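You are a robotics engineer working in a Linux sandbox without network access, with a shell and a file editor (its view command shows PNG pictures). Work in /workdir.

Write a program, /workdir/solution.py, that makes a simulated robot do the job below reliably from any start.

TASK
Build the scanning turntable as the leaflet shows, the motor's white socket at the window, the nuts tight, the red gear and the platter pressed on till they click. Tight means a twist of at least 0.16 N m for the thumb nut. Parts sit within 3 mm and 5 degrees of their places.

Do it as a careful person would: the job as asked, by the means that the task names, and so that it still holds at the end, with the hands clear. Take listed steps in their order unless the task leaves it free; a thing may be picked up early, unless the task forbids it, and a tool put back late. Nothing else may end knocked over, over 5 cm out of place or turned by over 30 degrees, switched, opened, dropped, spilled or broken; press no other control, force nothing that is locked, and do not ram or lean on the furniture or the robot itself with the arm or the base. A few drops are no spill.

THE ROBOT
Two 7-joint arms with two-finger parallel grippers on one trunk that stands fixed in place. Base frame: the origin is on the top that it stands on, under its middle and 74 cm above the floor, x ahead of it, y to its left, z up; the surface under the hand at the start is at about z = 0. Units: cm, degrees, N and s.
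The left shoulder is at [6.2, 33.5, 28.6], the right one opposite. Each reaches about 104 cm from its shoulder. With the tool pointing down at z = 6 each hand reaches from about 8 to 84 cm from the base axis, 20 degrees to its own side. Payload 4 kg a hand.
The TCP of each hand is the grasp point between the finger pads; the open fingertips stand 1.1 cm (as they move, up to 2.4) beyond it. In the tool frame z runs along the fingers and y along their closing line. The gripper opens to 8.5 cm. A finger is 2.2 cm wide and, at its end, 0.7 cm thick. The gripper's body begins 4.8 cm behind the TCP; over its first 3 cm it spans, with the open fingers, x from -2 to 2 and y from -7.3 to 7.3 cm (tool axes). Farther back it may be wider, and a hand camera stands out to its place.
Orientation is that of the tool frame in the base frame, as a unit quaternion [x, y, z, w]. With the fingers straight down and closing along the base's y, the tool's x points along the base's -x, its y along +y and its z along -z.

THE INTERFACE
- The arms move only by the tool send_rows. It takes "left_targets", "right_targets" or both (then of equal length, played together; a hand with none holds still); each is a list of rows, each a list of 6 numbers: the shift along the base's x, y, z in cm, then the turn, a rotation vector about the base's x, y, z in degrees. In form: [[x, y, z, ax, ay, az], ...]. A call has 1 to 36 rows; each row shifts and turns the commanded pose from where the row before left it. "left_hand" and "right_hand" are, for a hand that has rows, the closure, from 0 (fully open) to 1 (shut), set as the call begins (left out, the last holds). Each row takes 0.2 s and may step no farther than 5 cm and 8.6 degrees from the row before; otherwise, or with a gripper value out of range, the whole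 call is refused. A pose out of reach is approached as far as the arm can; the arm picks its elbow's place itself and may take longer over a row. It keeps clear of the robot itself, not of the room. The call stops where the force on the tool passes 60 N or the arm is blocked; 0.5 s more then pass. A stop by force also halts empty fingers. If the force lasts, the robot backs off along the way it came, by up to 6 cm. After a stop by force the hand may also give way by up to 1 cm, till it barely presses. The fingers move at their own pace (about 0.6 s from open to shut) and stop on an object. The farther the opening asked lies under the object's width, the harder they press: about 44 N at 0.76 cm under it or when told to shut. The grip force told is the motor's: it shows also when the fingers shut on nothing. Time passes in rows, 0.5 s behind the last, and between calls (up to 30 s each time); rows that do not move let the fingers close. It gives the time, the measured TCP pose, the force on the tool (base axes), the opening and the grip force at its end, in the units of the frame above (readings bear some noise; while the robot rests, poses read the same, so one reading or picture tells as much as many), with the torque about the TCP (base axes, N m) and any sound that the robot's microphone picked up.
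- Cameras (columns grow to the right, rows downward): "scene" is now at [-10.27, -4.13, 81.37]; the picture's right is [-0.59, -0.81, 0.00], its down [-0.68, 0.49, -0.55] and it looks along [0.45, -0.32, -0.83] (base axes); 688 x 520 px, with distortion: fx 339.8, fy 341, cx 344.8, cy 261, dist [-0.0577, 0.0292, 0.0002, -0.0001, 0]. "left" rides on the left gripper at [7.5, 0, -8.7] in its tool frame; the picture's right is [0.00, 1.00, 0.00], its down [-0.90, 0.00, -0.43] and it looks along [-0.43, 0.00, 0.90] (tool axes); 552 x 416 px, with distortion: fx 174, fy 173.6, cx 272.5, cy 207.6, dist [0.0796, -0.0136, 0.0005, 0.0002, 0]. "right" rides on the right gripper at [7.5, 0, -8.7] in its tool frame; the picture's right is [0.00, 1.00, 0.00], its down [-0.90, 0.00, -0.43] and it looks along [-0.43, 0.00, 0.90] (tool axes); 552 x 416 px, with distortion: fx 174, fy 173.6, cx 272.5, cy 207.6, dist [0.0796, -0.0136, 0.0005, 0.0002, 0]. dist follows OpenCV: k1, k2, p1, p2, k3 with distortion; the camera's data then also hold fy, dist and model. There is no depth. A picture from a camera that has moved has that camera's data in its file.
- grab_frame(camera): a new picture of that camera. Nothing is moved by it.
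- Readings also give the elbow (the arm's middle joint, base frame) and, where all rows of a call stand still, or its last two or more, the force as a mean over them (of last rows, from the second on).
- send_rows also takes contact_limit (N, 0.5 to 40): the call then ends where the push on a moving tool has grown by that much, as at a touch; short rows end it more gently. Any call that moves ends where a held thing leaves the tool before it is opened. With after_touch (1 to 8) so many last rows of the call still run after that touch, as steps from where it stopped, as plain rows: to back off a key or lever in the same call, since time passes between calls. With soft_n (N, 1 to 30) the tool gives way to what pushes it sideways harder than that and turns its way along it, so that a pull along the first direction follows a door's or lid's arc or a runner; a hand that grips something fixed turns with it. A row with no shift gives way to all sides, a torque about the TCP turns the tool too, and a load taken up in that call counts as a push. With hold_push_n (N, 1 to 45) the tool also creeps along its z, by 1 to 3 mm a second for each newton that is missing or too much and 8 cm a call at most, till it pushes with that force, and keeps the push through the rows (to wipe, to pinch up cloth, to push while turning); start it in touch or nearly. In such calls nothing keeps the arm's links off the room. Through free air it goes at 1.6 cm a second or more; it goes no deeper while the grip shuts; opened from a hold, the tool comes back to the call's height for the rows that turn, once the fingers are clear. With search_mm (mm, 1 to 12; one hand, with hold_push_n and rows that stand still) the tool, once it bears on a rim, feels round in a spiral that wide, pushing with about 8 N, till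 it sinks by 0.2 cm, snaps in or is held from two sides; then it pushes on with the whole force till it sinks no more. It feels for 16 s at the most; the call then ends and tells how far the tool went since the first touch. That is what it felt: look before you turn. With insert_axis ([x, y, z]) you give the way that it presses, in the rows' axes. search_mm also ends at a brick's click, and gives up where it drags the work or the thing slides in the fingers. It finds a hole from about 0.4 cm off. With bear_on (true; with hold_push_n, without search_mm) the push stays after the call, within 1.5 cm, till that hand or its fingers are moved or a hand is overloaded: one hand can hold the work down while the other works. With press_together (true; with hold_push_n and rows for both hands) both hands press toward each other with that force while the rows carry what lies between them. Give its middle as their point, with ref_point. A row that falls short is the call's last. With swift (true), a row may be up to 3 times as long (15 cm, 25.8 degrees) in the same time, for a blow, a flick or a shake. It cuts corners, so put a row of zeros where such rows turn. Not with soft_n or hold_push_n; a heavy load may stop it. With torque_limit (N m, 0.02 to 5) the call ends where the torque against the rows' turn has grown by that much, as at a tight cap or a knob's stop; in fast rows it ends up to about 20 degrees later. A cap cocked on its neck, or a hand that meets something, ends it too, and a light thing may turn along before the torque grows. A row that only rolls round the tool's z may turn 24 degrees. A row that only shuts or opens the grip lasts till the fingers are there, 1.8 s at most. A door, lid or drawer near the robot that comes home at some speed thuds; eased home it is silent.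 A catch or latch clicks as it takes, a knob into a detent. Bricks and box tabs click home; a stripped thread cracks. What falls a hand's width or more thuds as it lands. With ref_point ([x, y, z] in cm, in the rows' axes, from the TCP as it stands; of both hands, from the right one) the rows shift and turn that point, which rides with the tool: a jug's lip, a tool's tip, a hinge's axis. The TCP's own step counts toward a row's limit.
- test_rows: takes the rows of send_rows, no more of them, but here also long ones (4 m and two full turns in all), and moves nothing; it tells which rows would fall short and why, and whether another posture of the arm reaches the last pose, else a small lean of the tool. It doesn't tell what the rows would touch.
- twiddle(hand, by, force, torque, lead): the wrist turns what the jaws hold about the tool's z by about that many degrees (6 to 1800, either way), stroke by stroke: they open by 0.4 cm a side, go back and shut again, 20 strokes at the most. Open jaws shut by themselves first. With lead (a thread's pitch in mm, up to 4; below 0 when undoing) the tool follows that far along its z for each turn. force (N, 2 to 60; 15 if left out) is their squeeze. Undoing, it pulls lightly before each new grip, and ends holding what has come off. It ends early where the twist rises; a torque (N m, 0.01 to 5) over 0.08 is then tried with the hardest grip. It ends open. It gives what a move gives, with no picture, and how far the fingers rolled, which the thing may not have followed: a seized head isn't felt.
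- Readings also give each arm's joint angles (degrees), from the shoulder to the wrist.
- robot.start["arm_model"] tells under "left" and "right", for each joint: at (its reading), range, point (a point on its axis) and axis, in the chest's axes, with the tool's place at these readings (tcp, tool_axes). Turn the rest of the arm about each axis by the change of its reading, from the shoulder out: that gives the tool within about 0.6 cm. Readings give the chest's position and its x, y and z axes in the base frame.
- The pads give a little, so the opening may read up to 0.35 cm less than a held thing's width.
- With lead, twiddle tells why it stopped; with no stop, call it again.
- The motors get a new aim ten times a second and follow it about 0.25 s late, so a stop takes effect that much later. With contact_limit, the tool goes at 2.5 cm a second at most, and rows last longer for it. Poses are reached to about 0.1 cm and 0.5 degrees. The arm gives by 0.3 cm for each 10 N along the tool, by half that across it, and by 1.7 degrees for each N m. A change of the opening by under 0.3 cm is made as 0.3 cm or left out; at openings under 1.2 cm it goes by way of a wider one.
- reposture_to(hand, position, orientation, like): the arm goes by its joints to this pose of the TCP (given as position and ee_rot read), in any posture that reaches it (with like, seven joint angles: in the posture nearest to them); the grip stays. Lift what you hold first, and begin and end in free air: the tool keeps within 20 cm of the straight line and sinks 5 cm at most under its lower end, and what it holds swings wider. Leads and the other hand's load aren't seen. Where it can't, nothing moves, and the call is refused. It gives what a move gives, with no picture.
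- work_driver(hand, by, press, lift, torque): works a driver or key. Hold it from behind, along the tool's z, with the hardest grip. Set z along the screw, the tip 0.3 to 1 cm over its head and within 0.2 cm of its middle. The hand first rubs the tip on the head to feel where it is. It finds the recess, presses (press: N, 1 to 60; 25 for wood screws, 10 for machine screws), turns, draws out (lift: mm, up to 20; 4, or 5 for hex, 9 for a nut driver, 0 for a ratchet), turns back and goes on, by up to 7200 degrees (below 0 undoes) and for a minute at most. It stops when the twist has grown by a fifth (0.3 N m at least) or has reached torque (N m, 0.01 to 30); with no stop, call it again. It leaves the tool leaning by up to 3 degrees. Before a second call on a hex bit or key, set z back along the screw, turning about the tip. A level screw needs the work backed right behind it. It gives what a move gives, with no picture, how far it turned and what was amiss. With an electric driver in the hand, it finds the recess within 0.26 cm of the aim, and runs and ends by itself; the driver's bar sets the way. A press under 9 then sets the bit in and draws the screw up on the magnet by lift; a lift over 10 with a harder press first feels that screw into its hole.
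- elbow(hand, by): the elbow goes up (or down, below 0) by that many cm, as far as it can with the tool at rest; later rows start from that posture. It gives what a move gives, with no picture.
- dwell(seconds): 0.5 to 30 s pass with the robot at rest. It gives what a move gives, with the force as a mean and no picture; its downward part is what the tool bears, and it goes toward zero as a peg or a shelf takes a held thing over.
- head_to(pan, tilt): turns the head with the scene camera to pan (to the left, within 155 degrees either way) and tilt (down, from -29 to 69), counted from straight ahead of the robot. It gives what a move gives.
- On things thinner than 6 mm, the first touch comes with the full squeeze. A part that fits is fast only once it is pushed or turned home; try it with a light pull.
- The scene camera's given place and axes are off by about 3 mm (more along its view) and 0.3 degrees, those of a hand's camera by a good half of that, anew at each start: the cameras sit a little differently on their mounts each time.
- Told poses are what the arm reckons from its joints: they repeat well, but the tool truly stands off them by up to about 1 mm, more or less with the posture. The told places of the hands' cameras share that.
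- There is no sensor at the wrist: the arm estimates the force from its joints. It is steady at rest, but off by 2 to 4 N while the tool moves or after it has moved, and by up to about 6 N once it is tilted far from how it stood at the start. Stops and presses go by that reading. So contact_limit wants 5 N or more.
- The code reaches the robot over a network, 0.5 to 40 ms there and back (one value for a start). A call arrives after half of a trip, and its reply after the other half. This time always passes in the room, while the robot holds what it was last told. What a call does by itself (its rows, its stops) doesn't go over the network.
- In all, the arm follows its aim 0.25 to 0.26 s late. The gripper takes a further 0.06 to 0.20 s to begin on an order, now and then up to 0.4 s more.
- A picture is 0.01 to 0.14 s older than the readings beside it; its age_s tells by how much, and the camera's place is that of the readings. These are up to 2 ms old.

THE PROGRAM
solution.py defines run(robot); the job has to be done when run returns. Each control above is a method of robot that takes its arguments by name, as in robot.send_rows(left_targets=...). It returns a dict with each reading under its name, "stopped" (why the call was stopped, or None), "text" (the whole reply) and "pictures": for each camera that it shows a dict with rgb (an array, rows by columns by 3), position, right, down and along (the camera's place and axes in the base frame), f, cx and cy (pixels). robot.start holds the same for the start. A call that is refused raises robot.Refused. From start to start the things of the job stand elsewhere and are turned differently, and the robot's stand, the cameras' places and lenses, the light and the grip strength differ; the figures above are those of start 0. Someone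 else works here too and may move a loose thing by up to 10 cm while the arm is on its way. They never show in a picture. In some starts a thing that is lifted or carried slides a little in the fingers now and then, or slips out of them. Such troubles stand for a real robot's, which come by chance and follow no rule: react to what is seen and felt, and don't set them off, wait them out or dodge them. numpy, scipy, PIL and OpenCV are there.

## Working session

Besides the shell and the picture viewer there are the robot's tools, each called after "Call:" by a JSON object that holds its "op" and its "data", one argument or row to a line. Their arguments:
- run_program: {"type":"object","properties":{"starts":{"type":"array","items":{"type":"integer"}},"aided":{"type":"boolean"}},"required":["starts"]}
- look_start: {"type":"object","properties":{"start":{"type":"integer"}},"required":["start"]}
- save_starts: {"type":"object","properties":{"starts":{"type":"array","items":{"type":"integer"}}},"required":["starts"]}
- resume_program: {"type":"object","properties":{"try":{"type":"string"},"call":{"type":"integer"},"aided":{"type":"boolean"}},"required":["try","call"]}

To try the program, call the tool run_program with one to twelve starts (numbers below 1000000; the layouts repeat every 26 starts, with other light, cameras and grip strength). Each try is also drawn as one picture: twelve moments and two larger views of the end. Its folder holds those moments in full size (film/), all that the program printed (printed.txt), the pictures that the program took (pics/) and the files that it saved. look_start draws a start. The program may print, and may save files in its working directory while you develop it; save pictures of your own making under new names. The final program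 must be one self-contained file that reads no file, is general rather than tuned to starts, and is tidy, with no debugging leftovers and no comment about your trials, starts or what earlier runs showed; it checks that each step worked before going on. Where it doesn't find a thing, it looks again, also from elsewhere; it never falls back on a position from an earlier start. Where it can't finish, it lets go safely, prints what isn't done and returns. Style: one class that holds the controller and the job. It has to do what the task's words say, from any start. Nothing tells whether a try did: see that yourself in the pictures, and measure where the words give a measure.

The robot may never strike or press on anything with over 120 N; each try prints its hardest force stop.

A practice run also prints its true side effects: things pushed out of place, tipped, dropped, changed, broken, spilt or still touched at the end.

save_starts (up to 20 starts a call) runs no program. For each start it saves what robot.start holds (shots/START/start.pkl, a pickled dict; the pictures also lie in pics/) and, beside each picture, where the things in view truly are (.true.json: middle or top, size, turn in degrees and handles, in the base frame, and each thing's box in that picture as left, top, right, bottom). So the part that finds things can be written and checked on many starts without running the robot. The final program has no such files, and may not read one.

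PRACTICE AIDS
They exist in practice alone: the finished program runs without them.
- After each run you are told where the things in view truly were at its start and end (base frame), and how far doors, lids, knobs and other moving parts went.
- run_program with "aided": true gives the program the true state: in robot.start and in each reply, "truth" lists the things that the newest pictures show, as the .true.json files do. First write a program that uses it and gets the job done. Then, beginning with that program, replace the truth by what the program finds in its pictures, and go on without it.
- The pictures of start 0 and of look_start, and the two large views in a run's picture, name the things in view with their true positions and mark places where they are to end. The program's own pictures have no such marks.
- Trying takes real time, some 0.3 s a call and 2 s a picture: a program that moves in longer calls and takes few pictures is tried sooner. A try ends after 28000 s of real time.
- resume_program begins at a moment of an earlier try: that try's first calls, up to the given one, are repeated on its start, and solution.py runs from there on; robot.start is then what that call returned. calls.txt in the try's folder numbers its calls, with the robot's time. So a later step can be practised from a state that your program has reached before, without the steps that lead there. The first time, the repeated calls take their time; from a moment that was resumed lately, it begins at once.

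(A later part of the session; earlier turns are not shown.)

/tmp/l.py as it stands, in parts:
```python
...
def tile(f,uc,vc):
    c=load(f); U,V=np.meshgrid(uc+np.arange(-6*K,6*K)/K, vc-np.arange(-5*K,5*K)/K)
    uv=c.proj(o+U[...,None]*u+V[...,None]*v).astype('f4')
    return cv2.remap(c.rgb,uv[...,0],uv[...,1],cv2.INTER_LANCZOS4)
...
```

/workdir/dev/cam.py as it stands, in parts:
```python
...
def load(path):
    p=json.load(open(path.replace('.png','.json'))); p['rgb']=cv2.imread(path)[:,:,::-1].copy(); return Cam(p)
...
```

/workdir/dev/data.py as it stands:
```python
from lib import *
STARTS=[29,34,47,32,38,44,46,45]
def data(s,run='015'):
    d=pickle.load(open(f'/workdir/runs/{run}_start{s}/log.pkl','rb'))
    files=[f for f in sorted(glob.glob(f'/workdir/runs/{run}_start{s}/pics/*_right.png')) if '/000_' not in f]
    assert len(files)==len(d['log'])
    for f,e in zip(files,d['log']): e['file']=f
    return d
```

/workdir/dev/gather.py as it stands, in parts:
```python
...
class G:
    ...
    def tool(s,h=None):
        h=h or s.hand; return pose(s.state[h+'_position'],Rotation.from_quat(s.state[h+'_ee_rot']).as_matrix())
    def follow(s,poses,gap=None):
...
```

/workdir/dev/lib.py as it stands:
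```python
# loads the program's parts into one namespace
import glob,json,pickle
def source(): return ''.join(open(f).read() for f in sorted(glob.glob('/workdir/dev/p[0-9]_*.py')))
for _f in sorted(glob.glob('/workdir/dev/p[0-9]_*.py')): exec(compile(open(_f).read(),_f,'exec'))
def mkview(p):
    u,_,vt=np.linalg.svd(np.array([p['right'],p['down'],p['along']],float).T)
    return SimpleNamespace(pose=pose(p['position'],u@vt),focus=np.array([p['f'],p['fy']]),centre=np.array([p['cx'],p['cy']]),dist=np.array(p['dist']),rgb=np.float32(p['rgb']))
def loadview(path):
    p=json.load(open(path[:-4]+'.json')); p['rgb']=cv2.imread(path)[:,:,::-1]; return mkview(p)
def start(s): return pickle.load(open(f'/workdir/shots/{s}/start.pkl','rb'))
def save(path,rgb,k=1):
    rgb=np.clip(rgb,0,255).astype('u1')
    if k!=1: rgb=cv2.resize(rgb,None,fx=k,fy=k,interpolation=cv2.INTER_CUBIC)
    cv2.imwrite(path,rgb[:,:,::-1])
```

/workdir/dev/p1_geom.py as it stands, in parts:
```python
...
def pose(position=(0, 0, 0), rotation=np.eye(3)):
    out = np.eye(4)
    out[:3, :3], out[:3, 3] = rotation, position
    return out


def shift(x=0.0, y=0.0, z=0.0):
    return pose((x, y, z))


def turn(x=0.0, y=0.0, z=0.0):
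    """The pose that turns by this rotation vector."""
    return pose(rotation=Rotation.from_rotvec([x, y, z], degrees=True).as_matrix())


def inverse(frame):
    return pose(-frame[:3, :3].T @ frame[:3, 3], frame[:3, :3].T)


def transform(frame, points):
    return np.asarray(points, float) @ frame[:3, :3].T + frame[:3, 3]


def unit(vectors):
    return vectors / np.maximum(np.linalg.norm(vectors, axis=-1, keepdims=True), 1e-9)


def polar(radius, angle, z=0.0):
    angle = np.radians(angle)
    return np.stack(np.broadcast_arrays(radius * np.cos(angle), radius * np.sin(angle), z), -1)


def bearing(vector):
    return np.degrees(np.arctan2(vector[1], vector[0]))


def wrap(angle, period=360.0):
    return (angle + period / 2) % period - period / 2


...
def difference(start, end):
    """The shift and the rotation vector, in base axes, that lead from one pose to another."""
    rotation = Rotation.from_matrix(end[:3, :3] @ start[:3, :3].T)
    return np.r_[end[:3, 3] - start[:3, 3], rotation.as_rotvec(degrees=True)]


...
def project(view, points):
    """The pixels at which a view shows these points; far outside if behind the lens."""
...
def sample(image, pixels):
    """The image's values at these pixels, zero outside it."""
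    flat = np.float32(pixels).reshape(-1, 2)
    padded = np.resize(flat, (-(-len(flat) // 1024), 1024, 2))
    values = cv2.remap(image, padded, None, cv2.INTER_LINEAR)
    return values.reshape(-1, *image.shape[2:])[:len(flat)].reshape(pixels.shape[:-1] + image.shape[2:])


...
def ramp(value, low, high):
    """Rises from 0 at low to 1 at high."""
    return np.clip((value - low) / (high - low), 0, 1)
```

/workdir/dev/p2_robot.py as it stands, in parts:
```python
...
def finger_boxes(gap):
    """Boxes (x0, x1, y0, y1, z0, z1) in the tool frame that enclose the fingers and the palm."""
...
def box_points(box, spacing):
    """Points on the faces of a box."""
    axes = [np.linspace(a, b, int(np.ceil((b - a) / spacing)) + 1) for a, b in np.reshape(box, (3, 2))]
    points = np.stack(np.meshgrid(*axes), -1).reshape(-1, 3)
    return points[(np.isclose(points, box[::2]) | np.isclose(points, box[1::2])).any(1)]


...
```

View /workdir/v/a.png

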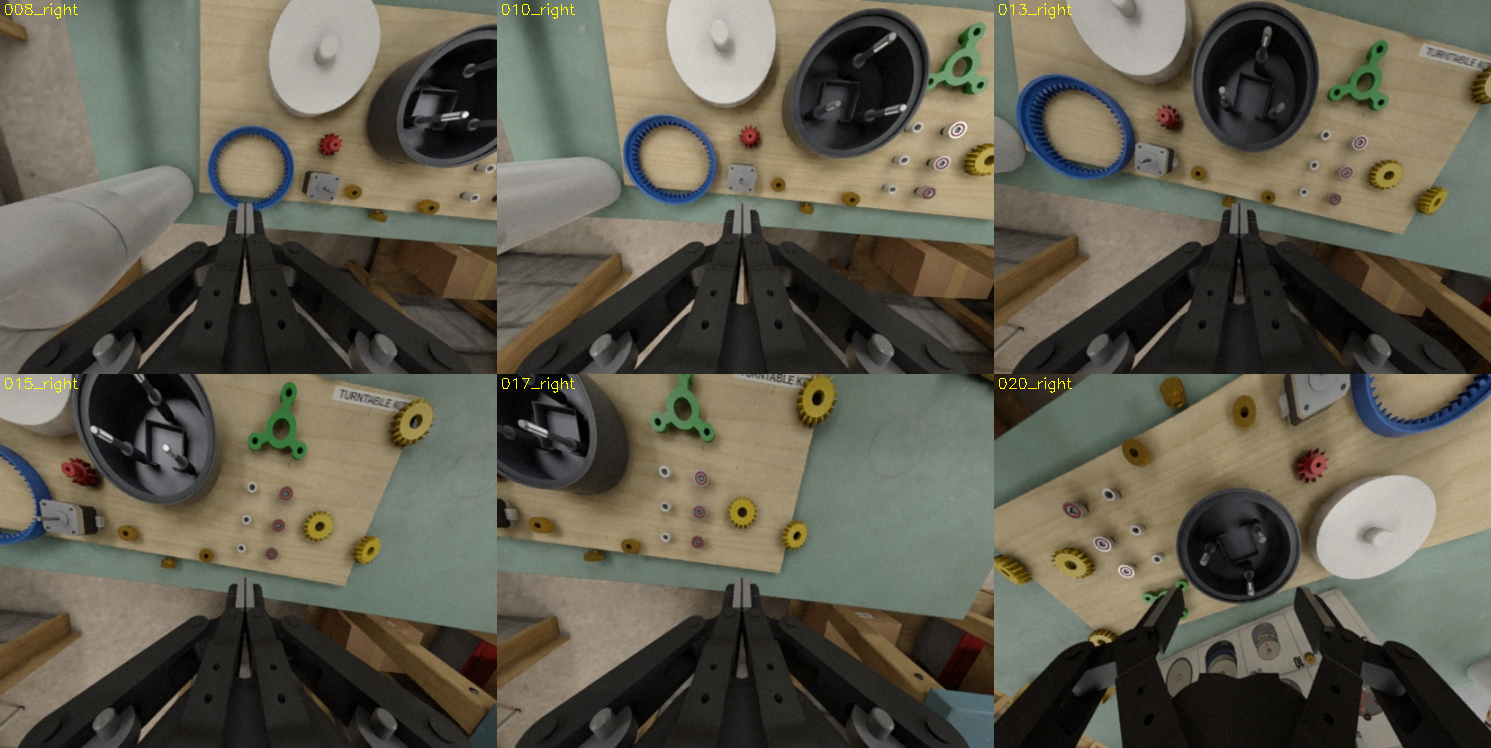

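View /workdir/v/b.png

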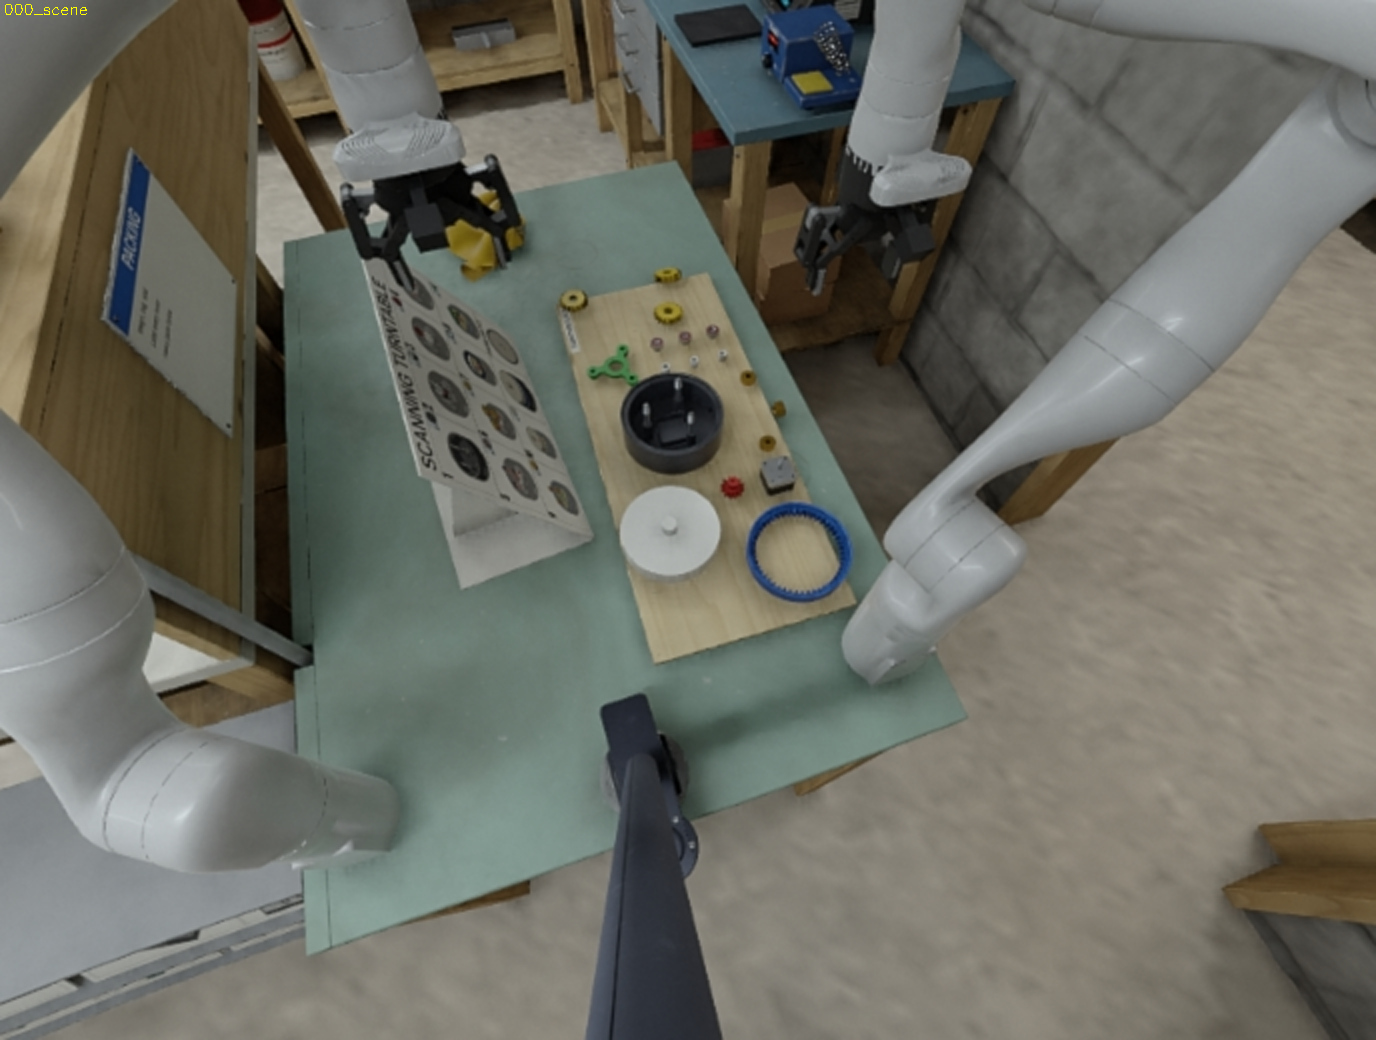

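```bash
cd /workdir; cat > dev/p3_shapes.py <<'E'


# ---------------------------------------------------------------- shapes

AROUND = np.arange(720) / 2
RAY_STEPS = np.linspace(0.3, 3.6, 30)[:, None] ** 2


def prism(outer, low, high, hole=0.0, at=(0, 0, 0)):
    """An upright solid. Its outline and its hole are each a radius, or a radius for each of AROUND."""
    return SimpleNamespace(outer=outer, hole=hole, low=low, high=high, frame=shift(*at))


def oblong(half_x, half_y, corner=np.inf):
    """The outline of a rectangle, its corners cut off at this distance from the middle."""
    x, y, _ = abs(polar(1, AROUND)).T
    return 1 / np.max([x / half_x, y / half_y, (x + y) / np.sqrt(2) / corner], 0)


def toothed(count, root, tip):
    """The outline of a gear with a tooth along x."""
    return root + (tip - root) * ramp(abs(wrap(AROUND * count)), 135, 45)


def placed(frame, shape):
    """The solids of a shape that stands at this pose."""
    return [SimpleNamespace(**{**vars(solid), "frame": frame @ solid.frame}) for solid in shape]


def distance(shape, points):
    """About how far each point is from a shape, a list of solids; below zero inside it."""
    nearest = np.full(points.shape[:-1], np.inf)
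    for solid in shape:
        x, y, z = np.moveaxis(transform(inverse(solid.frame), points), -1, 0)
        radius, outer, hole = np.hypot(x, y), solid.outer, solid.hole
        if np.ndim(outer) or np.ndim(hole):
            index = np.rint(np.arctan2(y, x) * 360 / np.pi).astype(int)
            outer, hole = (np.broadcast_to(r, 720)[index] for r in (outer, hole))
        across = np.maximum(radius - outer, np.where(hole > 0, hole - radius, -np.inf))
        nearest = np.minimum(nearest, np.maximum(across, np.maximum(solid.low - z, z - solid.high)))
    return nearest


def rims(solid, spacing):
    """Points on a solid's rims, the edge's direction at each, and a point just outside the wall there."""
    for radius, side in ((solid.outer, 1), (solid.hole, -1)):
        if np.any(radius):
            line = polar(radius, AROUND)
            run = np.cumsum(np.linalg.norm(line - np.roll(line, 1, 0), axis=1))
            count = int(np.clip(run[-1] / spacing, 16, 240))
            index = np.searchsorted(run, (np.arange(count) + 0.5) * run[-1] / count)
            along = unit(line[(index + 1) % 720] - line[index - 1])
            for z, inward in ((solid.low, 1), (solid.high, -1)):
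                points = line[index] + z * UP
                yield points, along, points + 0.02 * (side * np.cross(along, UP) + inward * UP)


def flanks(solid, eye, spacing):
    """The same for the two lines where a round solid's wall turns away from the eye."""
    reach = np.hypot(*eye[:2])
    if np.ndim(solid.outer) == 0 and reach > solid.outer:
        heights = np.arange(solid.low + spacing, solid.high - spacing / 2, spacing)
        for side in (-1, 1):
            angle = bearing(eye) + side * np.degrees(np.arccos(solid.outer / reach))
            yield (polar(solid.outer, angle, heights), np.tile(UP, (len(heights), 1)),
                   polar(solid.outer + 0.02, angle, heights))


def edges_seen(shape, view, others=(), spacing=0.2):
    """The points on a shape's edges that nothing hides from a view, and the edge's direction at each."""
    eye, found = view.pose[:3, 3], []
    for solid in shape:
        local_eye = transform(inverse(solid.frame), eye)
        for points, along, beside in (*rims(solid, spacing), *flanks(solid, local_eye, spacing)):
            found.append(np.stack([transform(solid.frame, points), along @ solid.frame[:3, :3].T,
                                   transform(solid.frame, beside)], 1))
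    points, along, beside = np.moveaxis(np.concatenate(found), 1, 0)
    seen = (distance(shape, beside) > 0) & (sample(view.clear, project(view, points)) > 0.99)
    points, along = points[seen], along[seen]
    rays = points[:, None] + unit(eye - points)[:, None] * RAY_STEPS
    seen = distance([*shape, *others], rays).min(1) > -0.01
    return points[seen], along[seen]


# ---------------------------------------------------------------- the kit

POST_ANGLES, POST_CIRCLE = (90, 210, 330), 3.75
POSTS = polar(POST_CIRCLE, POST_ANGLES)

SHAPES = {
    "board": [prism(oblong(*BOARD_HALF), -BOARD_TOP, 0)],
    "base": [prism(7.5, 0, 5.9, 7.3), prism(7.3, 1.2, 5.4, 6.4), prism(7.3, 0, 1.2),
             prism(oblong(2.45, 2.45), 1.2, 2.7, oblong(2.15, 2.15)),
             *(prism(0.7, 1.2, 4.5, at=post) for post in POSTS),
             *(prism(0.4, 4.5, 8.6, at=post) for post in POSTS),
             *(prism(0.3, 8.6, 8.8, at=post) for post in POSTS)],
    "motor": [prism(oblong(2.1, 2.1, 2.69), 0, 3.8), prism(1.1, 3.8, 4.0), prism(0.25, 4.0, 6.2),
              *(prism(0.27, 3.8, 3.83, at=screw) for screw in polar(2.19, (45, 135, 225, 315)))],
    "sun": [prism(toothed(12, 1.19, 1.75), 0, 1.5, 0.25), prism(0.8, 1.5, 2.7, 0.25)],
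    "spacer": [prism(0.7, 0, 1.0, 0.42)],
    "bearing": [prism(1.1, 0, 0.7, 0.91), prism(0.91, 0.03, 0.67, 0.61), prism(0.61, 0, 0.7, 0.4)],
    "planet": [prism(toothed(18, 1.94, 2.5), 0, 0.7, 1.1), prism(toothed(18, 1.94, 2.5), 0.7, 1.2, 0.775)],
    "ring": [prism(7.1, 0, 2.1, 6.7), prism(6.7, 0, 1.2, toothed(48, 6.31, 5.75))],
    "bridge": [prism(2.1, 0.5, 1.3, 1.15), *(prism(1.0, 0.5, 1.3, 0.43, post) for post in POSTS),
               *(prism(0.6, 0, 0.5, 0.43, post) for post in POSTS),
               *(solid for angle in POST_ANGLES
                 for solid in placed(turn(z=angle) @ shift(x=2.45), [prism(oblong(0.7, 0.55), 0.5, 1.3)]))],
    "nut": [prism(1.2, 0.4, 1.4, 0.42), prism(0.75, 0, 0.4, 0.42)],
    "platter": [prism(6.75, 0, 2.8), prism(1.1, 2.8, 4.6)],
}
E
cat > dev/p4_see.py <<'E'


# ---------------------------------------------------------------- seeing

def make_view(picture, mount=np.eye(4), tool=None, gap=0.0):
    """A picture with its camera, which sits off its told place by mount, and where the fingers hide it."""
    left, _, right = np.linalg.svd(np.transpose([picture[axis] for axis in ("right", "down", "along")]))
    rgb = np.float32(picture["rgb"])
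    view = SimpleNamespace(pose=pose(picture["position"], left @ right) @ mount, rgb=rgb,
                           focus=np.array([picture["f"], picture["fy"]]), dist=picture["dist"],
                           centre=np.array([picture["cx"], picture["cy"]]),
                           tones=cv2.GaussianBlur(np.log(rgb + 20), (0, 0), 0.7),
                           clear=np.zeros(rgb.shape[:2], np.float32))
    view.clear[3:-3, 3:-3] = 1
    if tool is not None:
        for box in finger_boxes(gap):
            hull = cv2.convexHull(np.int32(project(view, transform(tool, box_points(box, 1.0))).round()))
            cv2.fillConvexPoly(view.clear, hull, 0)
        view.clear[300:] = 0
        view.clear = cv2.erode(view.clear, np.ones((3, 3)))
    dx, dy = (cv2.Sobel(view.tones, -1, *order, scale=1 / 8) for order in ((1, 0), (0, 1)))
    energy = (dx * dx + dy * dy).sum(-1)
    scale = np.maximum(energy, 1.5 * cv2.GaussianBlur(energy, (0, 0), 1.5)) + 3 * np.median(energy)
    view.grain = np.stack([(dx * dx - dy * dy).sum(-1), 2 * (dx * dy).sum(-1)], -1) / scale[..., None]
    return view


def normals(view, points, along):
    """Where a view shows points of an edge, and the direction across the edge there."""
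    pixels = project(view, points)
    return pixels, unit(project(view, points + 0.01 * along) - pixels)[:, ::-1] * (1, -1)


def support(view, pixels, across):
    """From -1 to 1: how well the picture has an edge at each pixel that is crossed in this direction."""
    x, y = across.T
    return (sample(view.grain, pixels) * np.stack([x * x - y * y, 2 * x * y], -1)).sum(-1)


def nearest_edges(view, pixels, across, width):
    """The picture's edges within this width of the pixels, and a weight for each."""
    steps = np.arange(-width - 1, width + 1.1, 0.5)
    profile = sample(view.tones, pixels[:, None] + steps[:, None] * across[:, None])
    slope = np.linalg.norm(profile[:, 2:] - profile[:, :-2], axis=-1)
    before, here, after = slope[:, :-2], slope[:, 1:-1], slope[:, 2:]
    peaks = here * (here >= np.maximum(before, after)) / (1 + (steps[2:-2] / width) ** 2)
    best = np.arange(len(pixels)), peaks.argmax(1)
    offset = steps[2:-2][best[1]] + 0.25 * ((after - before) / np.maximum(2 * here - before - after, 1e-6))[best]
    weight = (peaks[best] > 0).astype(float)
    found = pixels + (offset * weight)[:, None] * across
    return found, weight * np.maximum(support(view, found, across), 0)


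def refine(shape, frame, views, slack, others=(), widths=(2.5, 1.5, 1.0), mount_slack=np.zeros(6)):
    """Moves a shape till its edges lie on those of the views.

    slack tells how far it may shift along and turn about its own axes, mount_slack the same for the
    camera. Gives the pose, the edges' mean support, and the change of the camera's mount.
    """
    slack = np.r_[slack, mount_slack]
    free = np.eye(12)[slack > 0] * slack

    def moved(values):
        step = values @ free
        return frame @ shift(*step[:3]) @ turn(*step[3:6]), shift(*step[6:9]) @ turn(*step[9:])

    def misses(values, marks):
        place, mount = moved(values)
        return np.concatenate([
            ((project(view, transform(view.pose @ inverse(view.pose @ mount) @ place, points)) - found)
             * across).sum(1) for view, points, found, across in marks])

    seen = [(view, *edges_seen(shape, seen_from(frame, view), placed(inverse(frame), others))) for view in views]
    seen = [entry for entry in seen if len(entry[1]) > 5]
    values = np.zeros(len(free))
    if not seen:
        return frame, 0.0, np.eye(4)
    for width in (*widths, None):
        place, mount = moved(values)
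        marks, weights = [], []
        for view, points, along in seen:
            pixels, across = normals(seen_from(place, view, mount), points, along)
            if width is None:
                weights.append(support(view, pixels, across))
            else:
                found, weight = nearest_edges(view, pixels, across, width)
                marks.append((view, points, found, across))
                weights.append(weight)
        weights = np.concatenate(weights)
        if width is None:
            return place, weights.mean(), mount
        miss = misses(values, marks)
        slopes = np.stack([misses(values + 1e-3 * unit_step, marks) - miss
                           for unit_step in np.eye(len(free))], 1) * 1e3
        change = np.zeros(len(free))
        for _ in range(5):
            trust = slopes.T * weights / (1 + ((miss + slopes @ change) / (0.3 * width)) ** 2)
            change = -np.linalg.solve(trust @ slopes + np.eye(len(free)), trust @ miss + values)
        values = values + change


def seen_from(frame, view, mount=np.eye(4)):
    """The view with its camera's pose told in this frame."""
    return SimpleNamespace(**{**vars(view), "pose": inverse(frame) @ view.pose @ mount})
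E
cat >> dev/data.py <<'E'
def picture(path):
    p=json.load(open(path[:-4]+'.json')); p['rgb']=cv2.imread(path)[:,:,::-1]; return p
def view_of(e,mount=np.eye(4)): return make_view(picture(e['file']),mount,e['tool'],e['gap'])
KIND={'turntable base':'base','turntable motor':'motor','nylon spacer':'spacer','planet bearing':'bearing','planet gear':'planet','ring gear':'ring','gear bridge':'bridge','sun gear':'sun','thumb nut':'nut','platter':'platter','turntable platter':'platter'}
def true_pose(t):
    k=KIND[t['name']]; T=shift(*t['centre'][:2],t['foot_top_z'][0])@turn(z=t['yaw'])
    if k=='motor': T=T@shift(y=.3)
    if k=='bridge': T=T@shift(y=-.94)
    return T
def overlay(view,shape,frame,half,K,others=(),draw=True,gain=1):
    c=project(view,transform(frame,[0,0,max(s.high for s in shape)/2]))
    M=np.array([[K,0,half*K-c[0]*K],[0,K,half*K-c[1]*K]],float)
    im=np.clip(cv2.warpAffine(view.rgb*(0.6+.4*view.clear[...,None])*gain,M,(int(2*half*K),)*2,flags=cv2.INTER_CUBIC),0,255).astype('u1')
    if draw:
        p,a=edges_seen(placed(frame,shape),view,others)
        for q in project(view,p)@M[:,:2].T+M[:,2]: cv2.circle(im,tuple(np.int32(q*4+.5)),3,(0,255,255),-1,cv2.LINE_AA,2)
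    return im
def sheet(path,ims,cols):
    ims=list(ims)
    while len(ims)%cols: ims.append(ims[0]*0)
    save(path,np.vstack([np.hstack(ims[i:i+cols]) for i in range(0,len(ims),cols)]))
def label(im,t):
    im=np.ascontiguousarray(im); cv2.putText(im,t,(3,14),0,.45,(255,0,255),1,cv2.LINE_AA); return im
E
cat > dev/t1.py <<'E'
from data import *
import time
ims=[]; mounts={}
for s in STARTS:
    d=data(s); t=[x for x in d['things'] if x['name']=='turntable base'][0]; T=true_pose(t)
    vs=[view_of(e) for e in d['log'][5:9]]+[view_of(e) for e in d['log'][2:3]]
    t0=time.time()
    F,sc,M=refine(SHAPES['base'],T,vs,[1,1,.02,.1,.1,3],widths=(4,3,2,1.5,1,1),mount_slack=[.2,.2,.3,.2,.2,.2])
    print(s,difference(T,F).round(2),round(sc,2),difference(np.eye(4),M).round(2),round(time.time()-t0,2))
    mounts[s]=M
    if s in (29,34):
        for e in d['log'][6:9:2]:
            v=view_of(e,M); ims+= [overlay(v,SHAPES['base'],F,95,2.5,draw=k,gain=2) for k in (0,1)]
pickle.dump(mounts,open('/workdir/dev/mounts.pkl','wb'))
sheet('/workdir/v/a.png',ims,4)
E
cd dev && python3 t1.py
```

```text
29 [ 0.05  0.03  0.   -0.11 -0.1   0.48] 0.55 [-0.02 -0.17 -0.06 -0.07  0.23  0.06] 0.26
34 [-0.08 -0.04 -0.   -0.06  0.02  0.42] 0.58 [ 0.2   0.06 -0.07 -0.18  0.02 -0.08] 0.23
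47 [-0.01 -0.01  0.   -0.04 -0.01  0.25] 0.58 [ 0.03 -0.1  -0.25 -0.21  0.01 -0.09] 0.26
32 [-0.03  0.11 -0.01  0.02 -0.02 -0.1 ] 0.57 [-0.12  0.11  0.09 -0.22  0.23 -0.08] 0.24
38 [ 0.06  0.13 -0.    0.13 -0.02 -0.2 ] 0.58 [ 0.09 -0.1  -0.13 -0.16  0.28 -0.31] 0.25
44 [-0.02  0.04 -0.   -0.06 -0.05 -0.15] 0.56 [ 0.03 -0.14  0.21 -0.13  0.2   0.04] 0.26
46 [ 0.04  0.06 -0.01  0.08  0.   -0.19] 0.57 [-0.11 -0.09  0.29 -0.27  0.01 -0.01] 0.25
45 [ 0.05  0.02 -0.   -0.08  0.06 -0.08] 0.57 [-0.02 -0.08  0.16  0.06  0.09  0.18] 0.23
```

View /workdir/v/a.png

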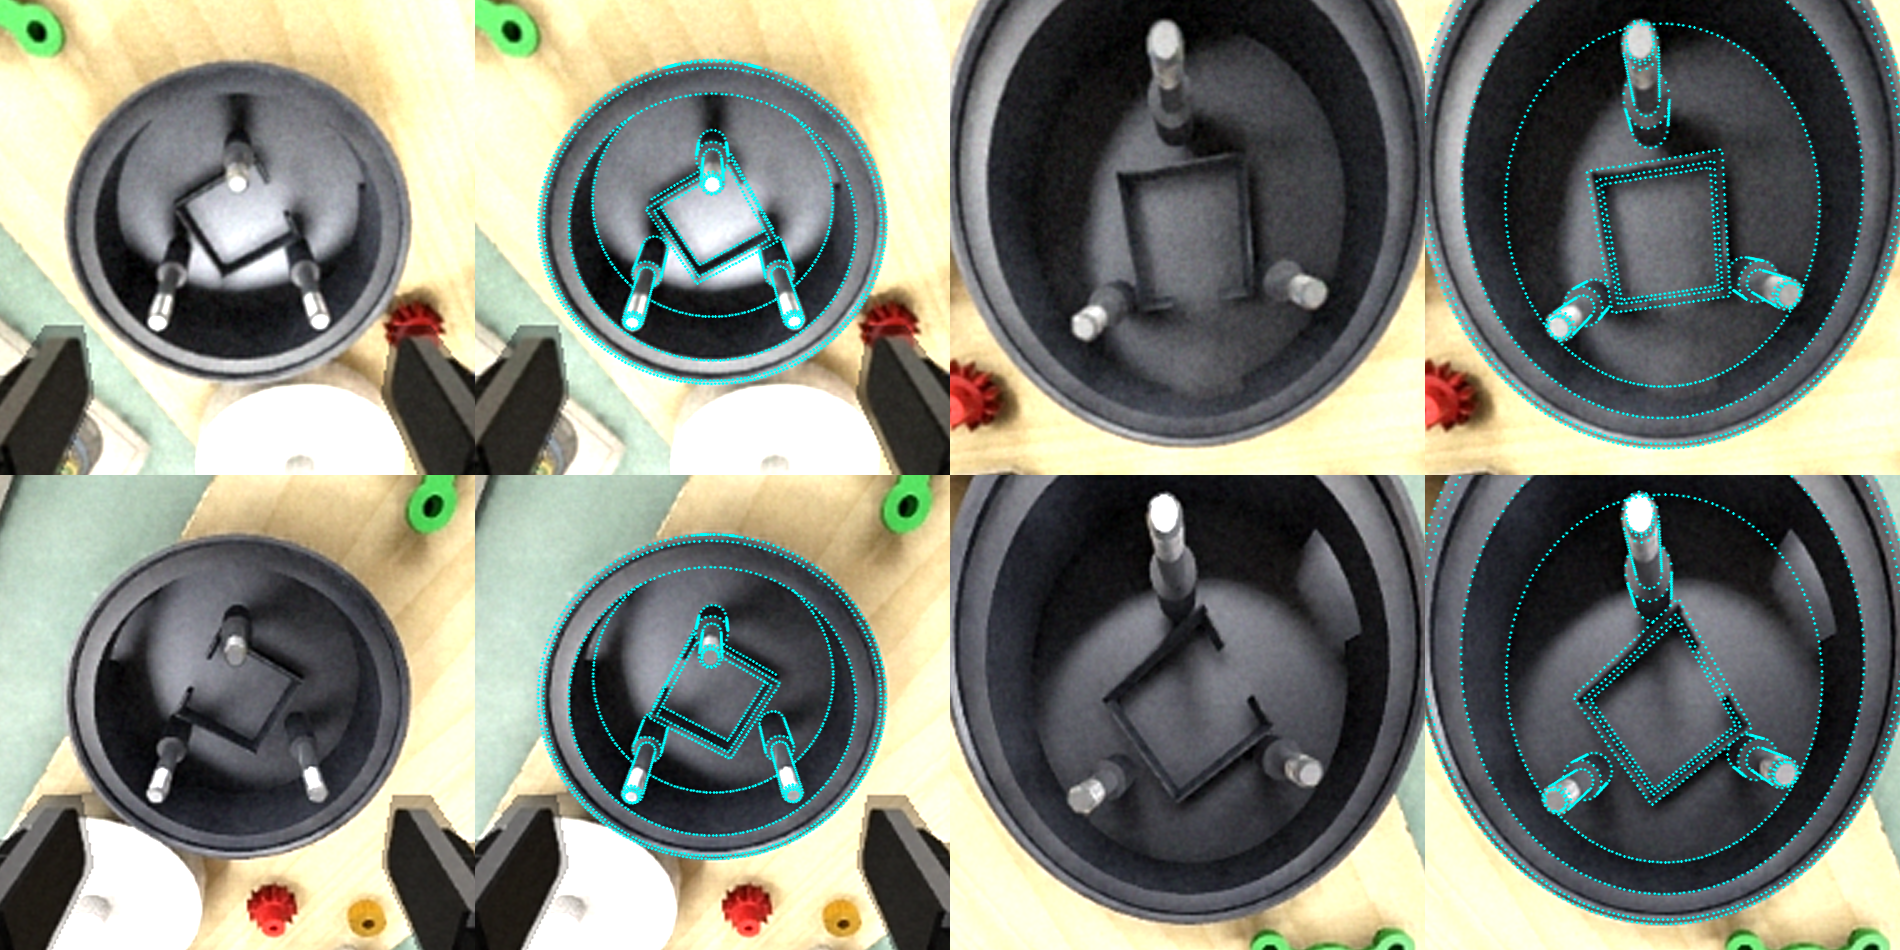

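```bash
cd /workdir/dev; cat > t2.py <<'E'
from data import *
mounts=pickle.load(open('mounts.pkl','rb')); ims=[]; fits=[]
for s in STARTS:
    d=data(s); L=[e for e in d['log'] if e['tag']=='look']
    for a,b in zip(L[::2],L[1::2]):
        t=a['part']; k=KIND[t['name']]
        if t['tilt']>2: continue
        vs=[view_of(e,mounts[s]) for e in (a,b)]; T=true_pose(t)
        F,sc,_=refine(SHAPES[k],T,vs,[.5,.5,.01,.1,.1,3])
        F,sc,_=refine(SHAPES[k],F,vs,[.5,.5,.01,.1,.1,3])
        fits.append((s,k,F,a,b))
        if s in(29,47,45): print(s,k,difference(T,F).round(2),round(sc,2))
        if s==47 and k not in [x[1] for x in fits[:-1] if x[0]==s]:
            r={'ring':7.5,'motor':3.8,'bridge':4.8,'planet':2.9,'sun':2.4}.get(k,1.6); half=r*9.5
            ims+=[label(overlay(vs[0],SHAPES[k],F,half,220/half,draw=j,gain=1.3)[:438,:438],k) for j in (0,1)]
pickle.dump(fits,open('fits.pkl','wb'))
sheet('/workdir/v/a.png',ims,4)
E
python3 t2.py
```

```text
29 ring [ 0.05 -0.1   0.    0.08  0.04 -0.01] 0.36
29 motor [ 0.02 -0.03  0.   -0.    0.   -0.37] 0.45
29 sun [ 0.05 -0.08 -0.    0.   -0.   -0.04] 0.27
29 nut [ 0.01 -0.03 -0.   -0.    0.    0.  ] 0.75
29 spacer [ 0.03 -0.03  0.   -0.   -0.    0.  ] 0.53
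29 bridge [-0.   -0.06 -0.    0.   -0.    0.42] 0.7
29 bearing [ 0.03 -0.   -0.   -0.   -0.   -0.  ] 0.6
29 planet [ 0.08 -0.02  0.    0.    0.    1.16] 0.15
29 planet [ 0.07 -0.02 -0.    0.    0.    0.2 ] 0.21
47 ring [ 0.01 -0.07  0.01  0.02 -0.01  0.07] 0.41
47 motor [ 0.   -0.02 -0.   -0.   -0.   -1.59] 0.46
47 sun [ 0.02 -0.02 -0.    0.    0.    0.61] 0.27
47 nut [ 0.01  0.01  0.   -0.   -0.   -0.  ] 0.8
47 spacer [ 0.04 -0.03  0.   -0.   -0.   -0.  ] 0.55
47 bridge [ 0.02 -0.   -0.    0.01 -0.    0.23] 0.73
47 bearing [ 0.03 -0.03 -0.   -0.    0.   -0.  ] 0.61
47 planet [ 0.   -0.03 -0.    0.    0.    1.12] 0.14
47 planet [ 0.02 -0.03  0.    0.    0.    0.86] 0.19
47 planet [ 0.01 -0.    0.    0.    0.    1.06] 0.15
45 ring [-0.    0.06  0.02  0.01 -0.02 -0.24] 0.43
45 motor [-0.02  0.09 -0.   -0.01  0.01 -1.1 ] 0.5
45 sun [ 0.03  0.04 -0.   -0.    0.   -1.03] 0.28
45 spacer [-0.    0.01  0.   -0.   -0.   -0.  ] 0.53
45 bridge [ 0.01  0.08  0.    0.01 -0.   -0.02] 0.71
45 bearing [-0.01  0.02  0.   -0.    0.   -0.  ] 0.65
45 planet [ 0.01  0.02 -0.    0.   -0.    0.91] 0.15
45 planet [ 0.02  0.05 -0.    0.    0.    0.3 ] 0.15
```

View /workdir/v/a.png

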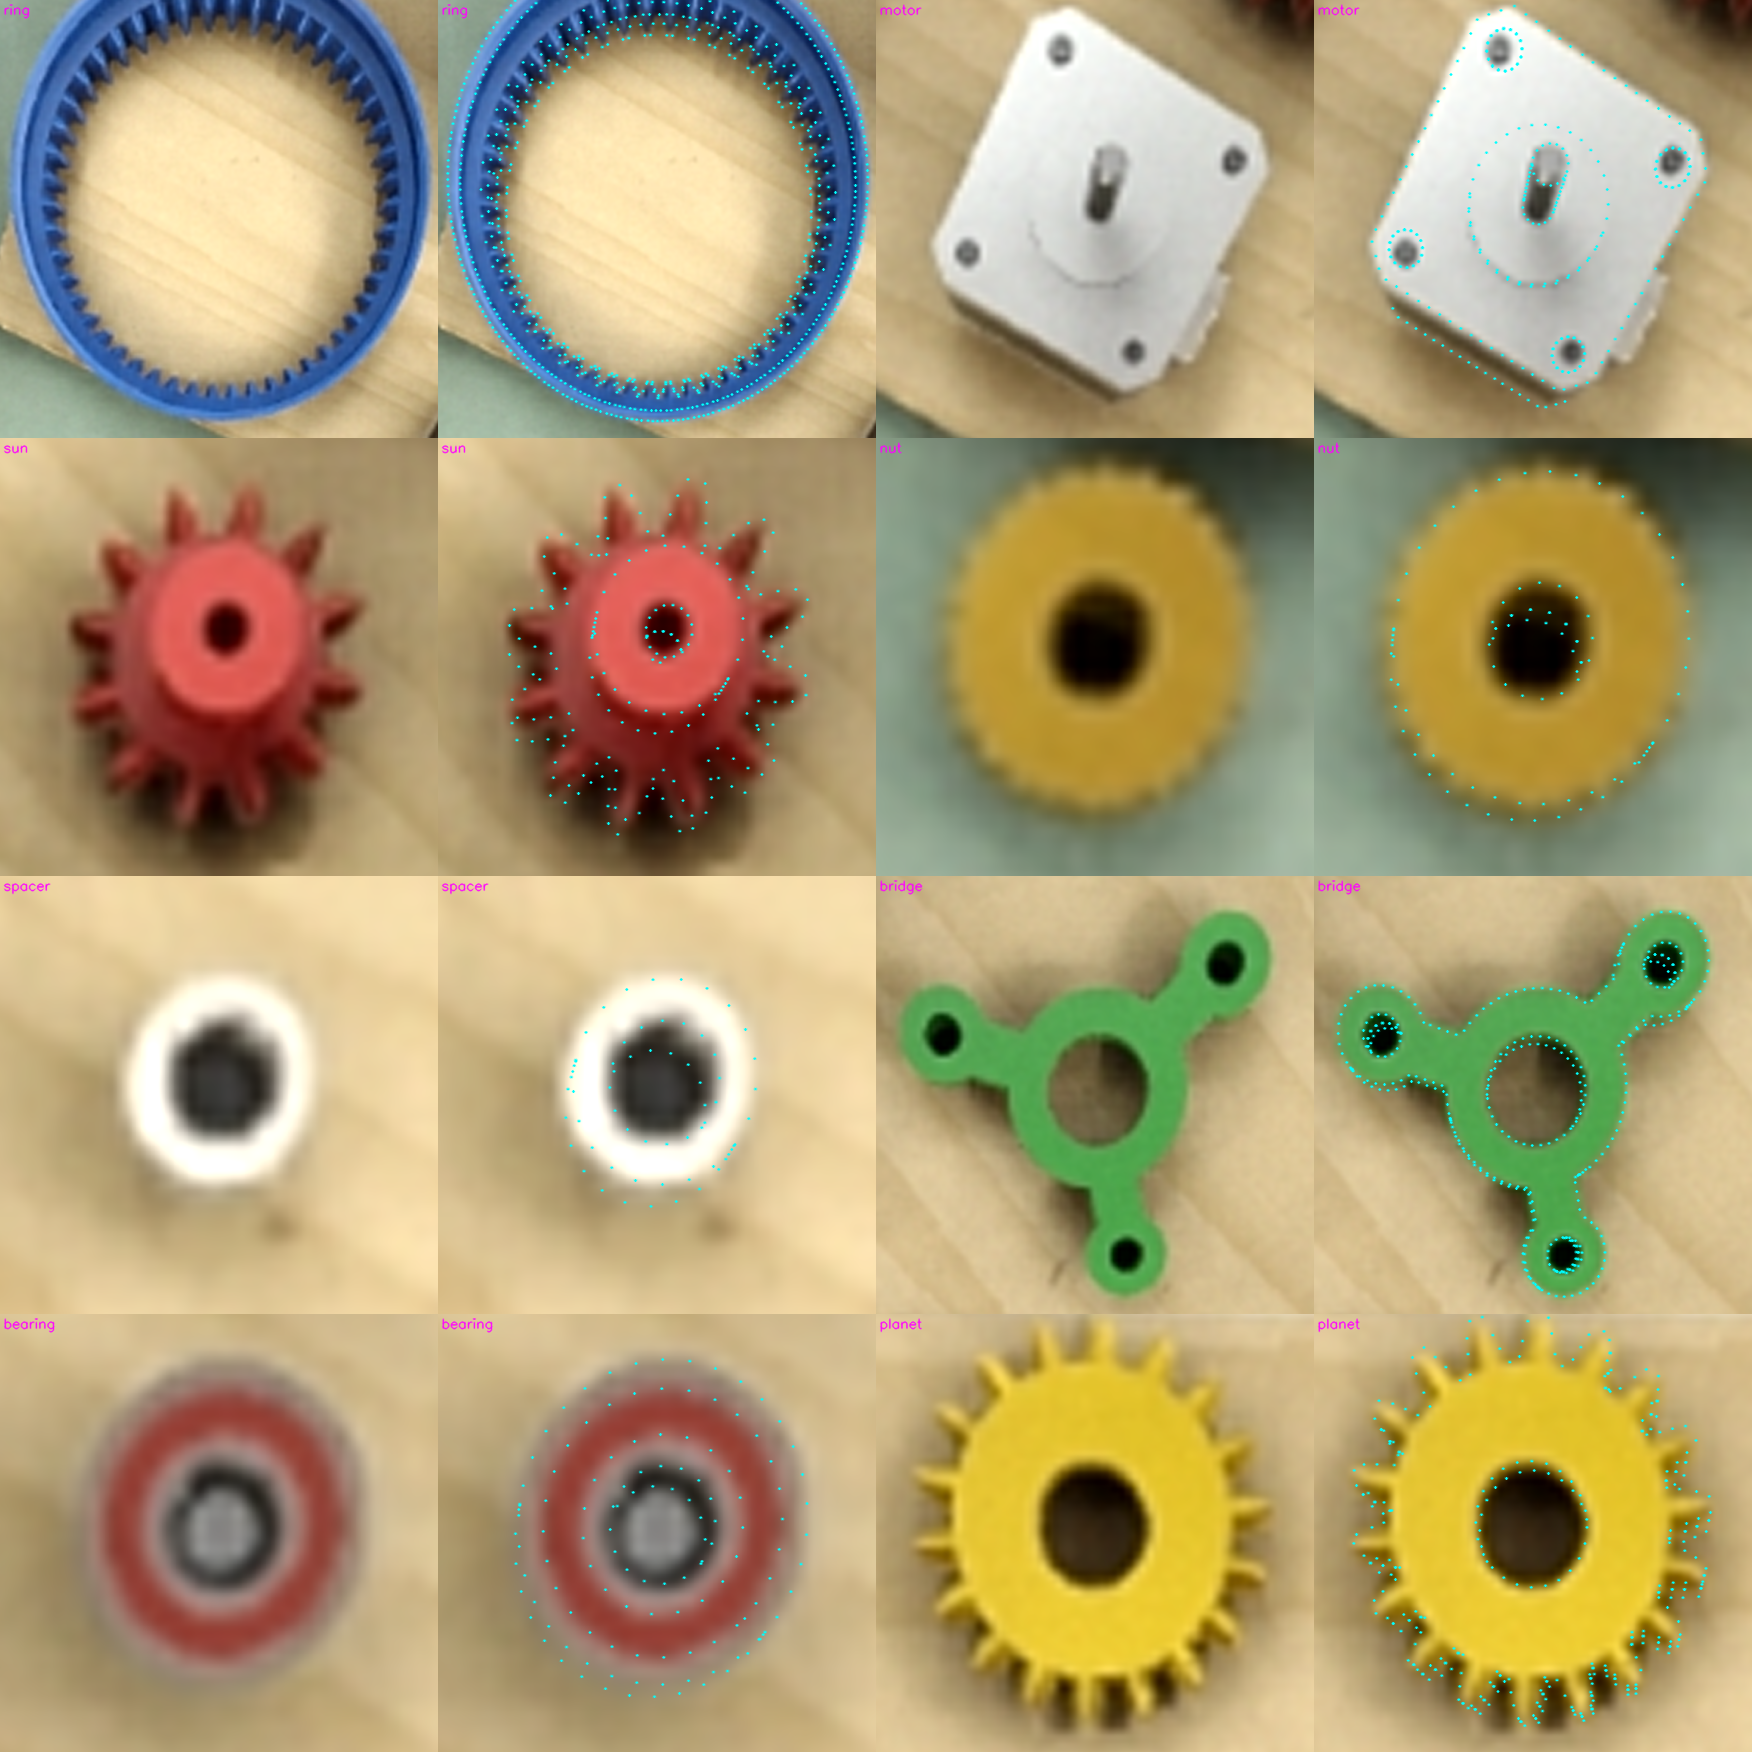

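```bash
cd /workdir/dev; python3 - <<'E'
import re
s=open('p3_shapes.py').read()
s=s.replace('''def toothed(count, root, tip):
    """The outline of a gear with a tooth along x."""
    return root + (tip - root) * ramp(abs(wrap(AROUND * count)), 135, 45)
''','''def toothed(count, root, tip, thickness):
    """The outline of a gear with a tooth along x. Its teeth are this thick at the root and taper."""
    aside = np.radians(abs(wrap(AROUND, 360 / count))) * root
    return root + (tip - root) * ramp(aside, thickness / 2, thickness / 8)
''')
s=s.replace('toothed(12, 1.19, 1.75)','toothed(12, 1.19, 1.75, 0.4)').replace('toothed(18, 1.94, 2.5)','toothed(18, 1.94, 2.5, 0.4)').replace('toothed(48, 6.31, 5.75)','toothed(48, 6.31, 5.75, 0.4)')
s=s.replace('''    seen = (distance(shape, beside) > 0) & (sample(view.clear, project(view, points)) > 0.99)
''','''    seen = ((distance(shape, beside) > 0) & (sample(view.clear, project(view, points)) > 0.99)
            & (abs((unit(eye - points) * along).sum(1)) < 0.95))
''')
open('p3_shapes.py','w').write(s)
E
cat > t3.py <<'E'
from data import *
mounts=pickle.load(open('mounts.pkl','rb')); fits=pickle.load(open('fits.pkl','rb'))
B={
'planet':(lambda root,tip,th,h,hole,pk:[prism(root,pk,1.2,hole),prism(toothed(18,root,tip,th),0,h,1.1)],[1.94,2.5,.4,1.1,.775,.7]),
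'sun':(lambda root,tip,th,h,hub,h2,hole:[prism(toothed(12,root,tip,th),0,h,hole),prism(hub,h,h2,hole)],[1.19,1.75,.4,1.3,.8,2.7,.25]),
'ring':(lambda root,tip,th,h,inn,out,h2,h3:[prism(out,0,h2,inn),prism(inn,0,h3,root),prism(root,0,h,toothed(48,root,tip,th))],[6.31,5.75,.4,1.1,6.7,7.1,2.1,1.2]),
'motor':(lambda a,c,h,sr,sd,sw,s0,s1,boss:[prism(oblong(a,a,c),0,h),prism(boss,h,4.0),prism(0.25,4.0,6.2),*(prism(sr,h,h+.03,at=q) for q in polar(sd,(45,135,225,315))),prism(oblong(sw,.3),s0,s1,at=(0,-2.4,0))],[2.1,2.69,3.8,.16,2.19,.8,.3,1.0,1.1]),
'nut':(lambda r,h,c,ch,hole:[prism(r,ch,h,hole),prism(c,0,ch,hole)],[1.2,1.4,.75,.4,.42]),
'spacer':(lambda r,h,hole:[prism(r,0,h,hole)],[.7,1.,.42]),
'bearing':(lambda r,a,b,hole,h:[prism(r,0,h,a),prism(a,.03,h-.03,b),prism(b,0,h,hole)],[1.1,.91,.61,.4,.7]),
}
def ev(shape,D,sp):
    w=[]
    for F,vs in D:
        for v in vs:
            u=seen_from(F,v); p,a=edges_seen(shape,u,(),sp); w.append(support(u,*normals(u,p,a)))
    return np.concatenate(w).mean()
for k,(f,x) in B.items():
    D=[[F,[view_of(e,mounts[s]) for e in (a,b)]] for s,kk,F,a,b in fits if kk==k][::2 if k=='planet' else 1][:7]
    x=np.array(x,float); print(k,'old',round(ev(SHAPES[k],D,.1),3))
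    for step in (.08,.04,.02):
        for e in D: e[0]=refine(f(*x),e[0],e[1],[.5,.5,.01,.1,.1,3])[0]
        best=ev(f(*x),D,.1)
        for i in range(len(x)):
            for sg in (1,-1):
                for _ in range(4):
                    y=x.copy(); y[i]+=sg*step; c=ev(f(*y),D,.1)
                    if c>best+.001: best,x=c,y
                    else: break
    print(k,dict(zip(f.__code__.co_varnames,x.round(2).tolist())),round(best,3),flush=True)
E
time python3 t3.py
```

```text
planet old 0.184
planet {'root': 1.92, 'tip': 2.0, 'th': 0.44, 'h': 1.18, 'hole': 0.74, 'pk': 0.94} 0.592
sun old 0.231
sun {'root': 1.53, 'tip': 1.69, 'th': 0.64, 'h': 1.14, 'hub': 0.78, 'h2': 2.7, 'hole': 0.17} 0.491
ring old 0.415
ring {'root': 6.37, 'tip': 6.07, 'th': 0.64, 'h': 1.18, 'inn': 6.8, 'out': 7.1, 'h2': 2.02, 'h3': 1.2} 0.53
motor old 0.427
motor {'a': 2.12, 'c': 2.73, 'h': 3.8, 'sr': 0.2, 'sd': 2.19, 'sw': 0.8, 's0': 0.3, 's1': 1.0, 'boss': 1.0} 0.555
nut old 0.771
nut {'r': 1.2, 'h': 1.36, 'c': 0.75, 'ch': 0.96, 'hole': 0.4} 0.818
spacer old 0.552
spacer {'r': 0.74, 'h': 0.92, 'hole': 0.42} 0.594
bearing old 0.631
bearing {'r': 0.92, 'a': 0.95, 'b': 0.45, 'hole': 0.42, 'h': 0.78} 0.797
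real	0m27.602s
user	0m27.403s
sys	0m0.372s
```

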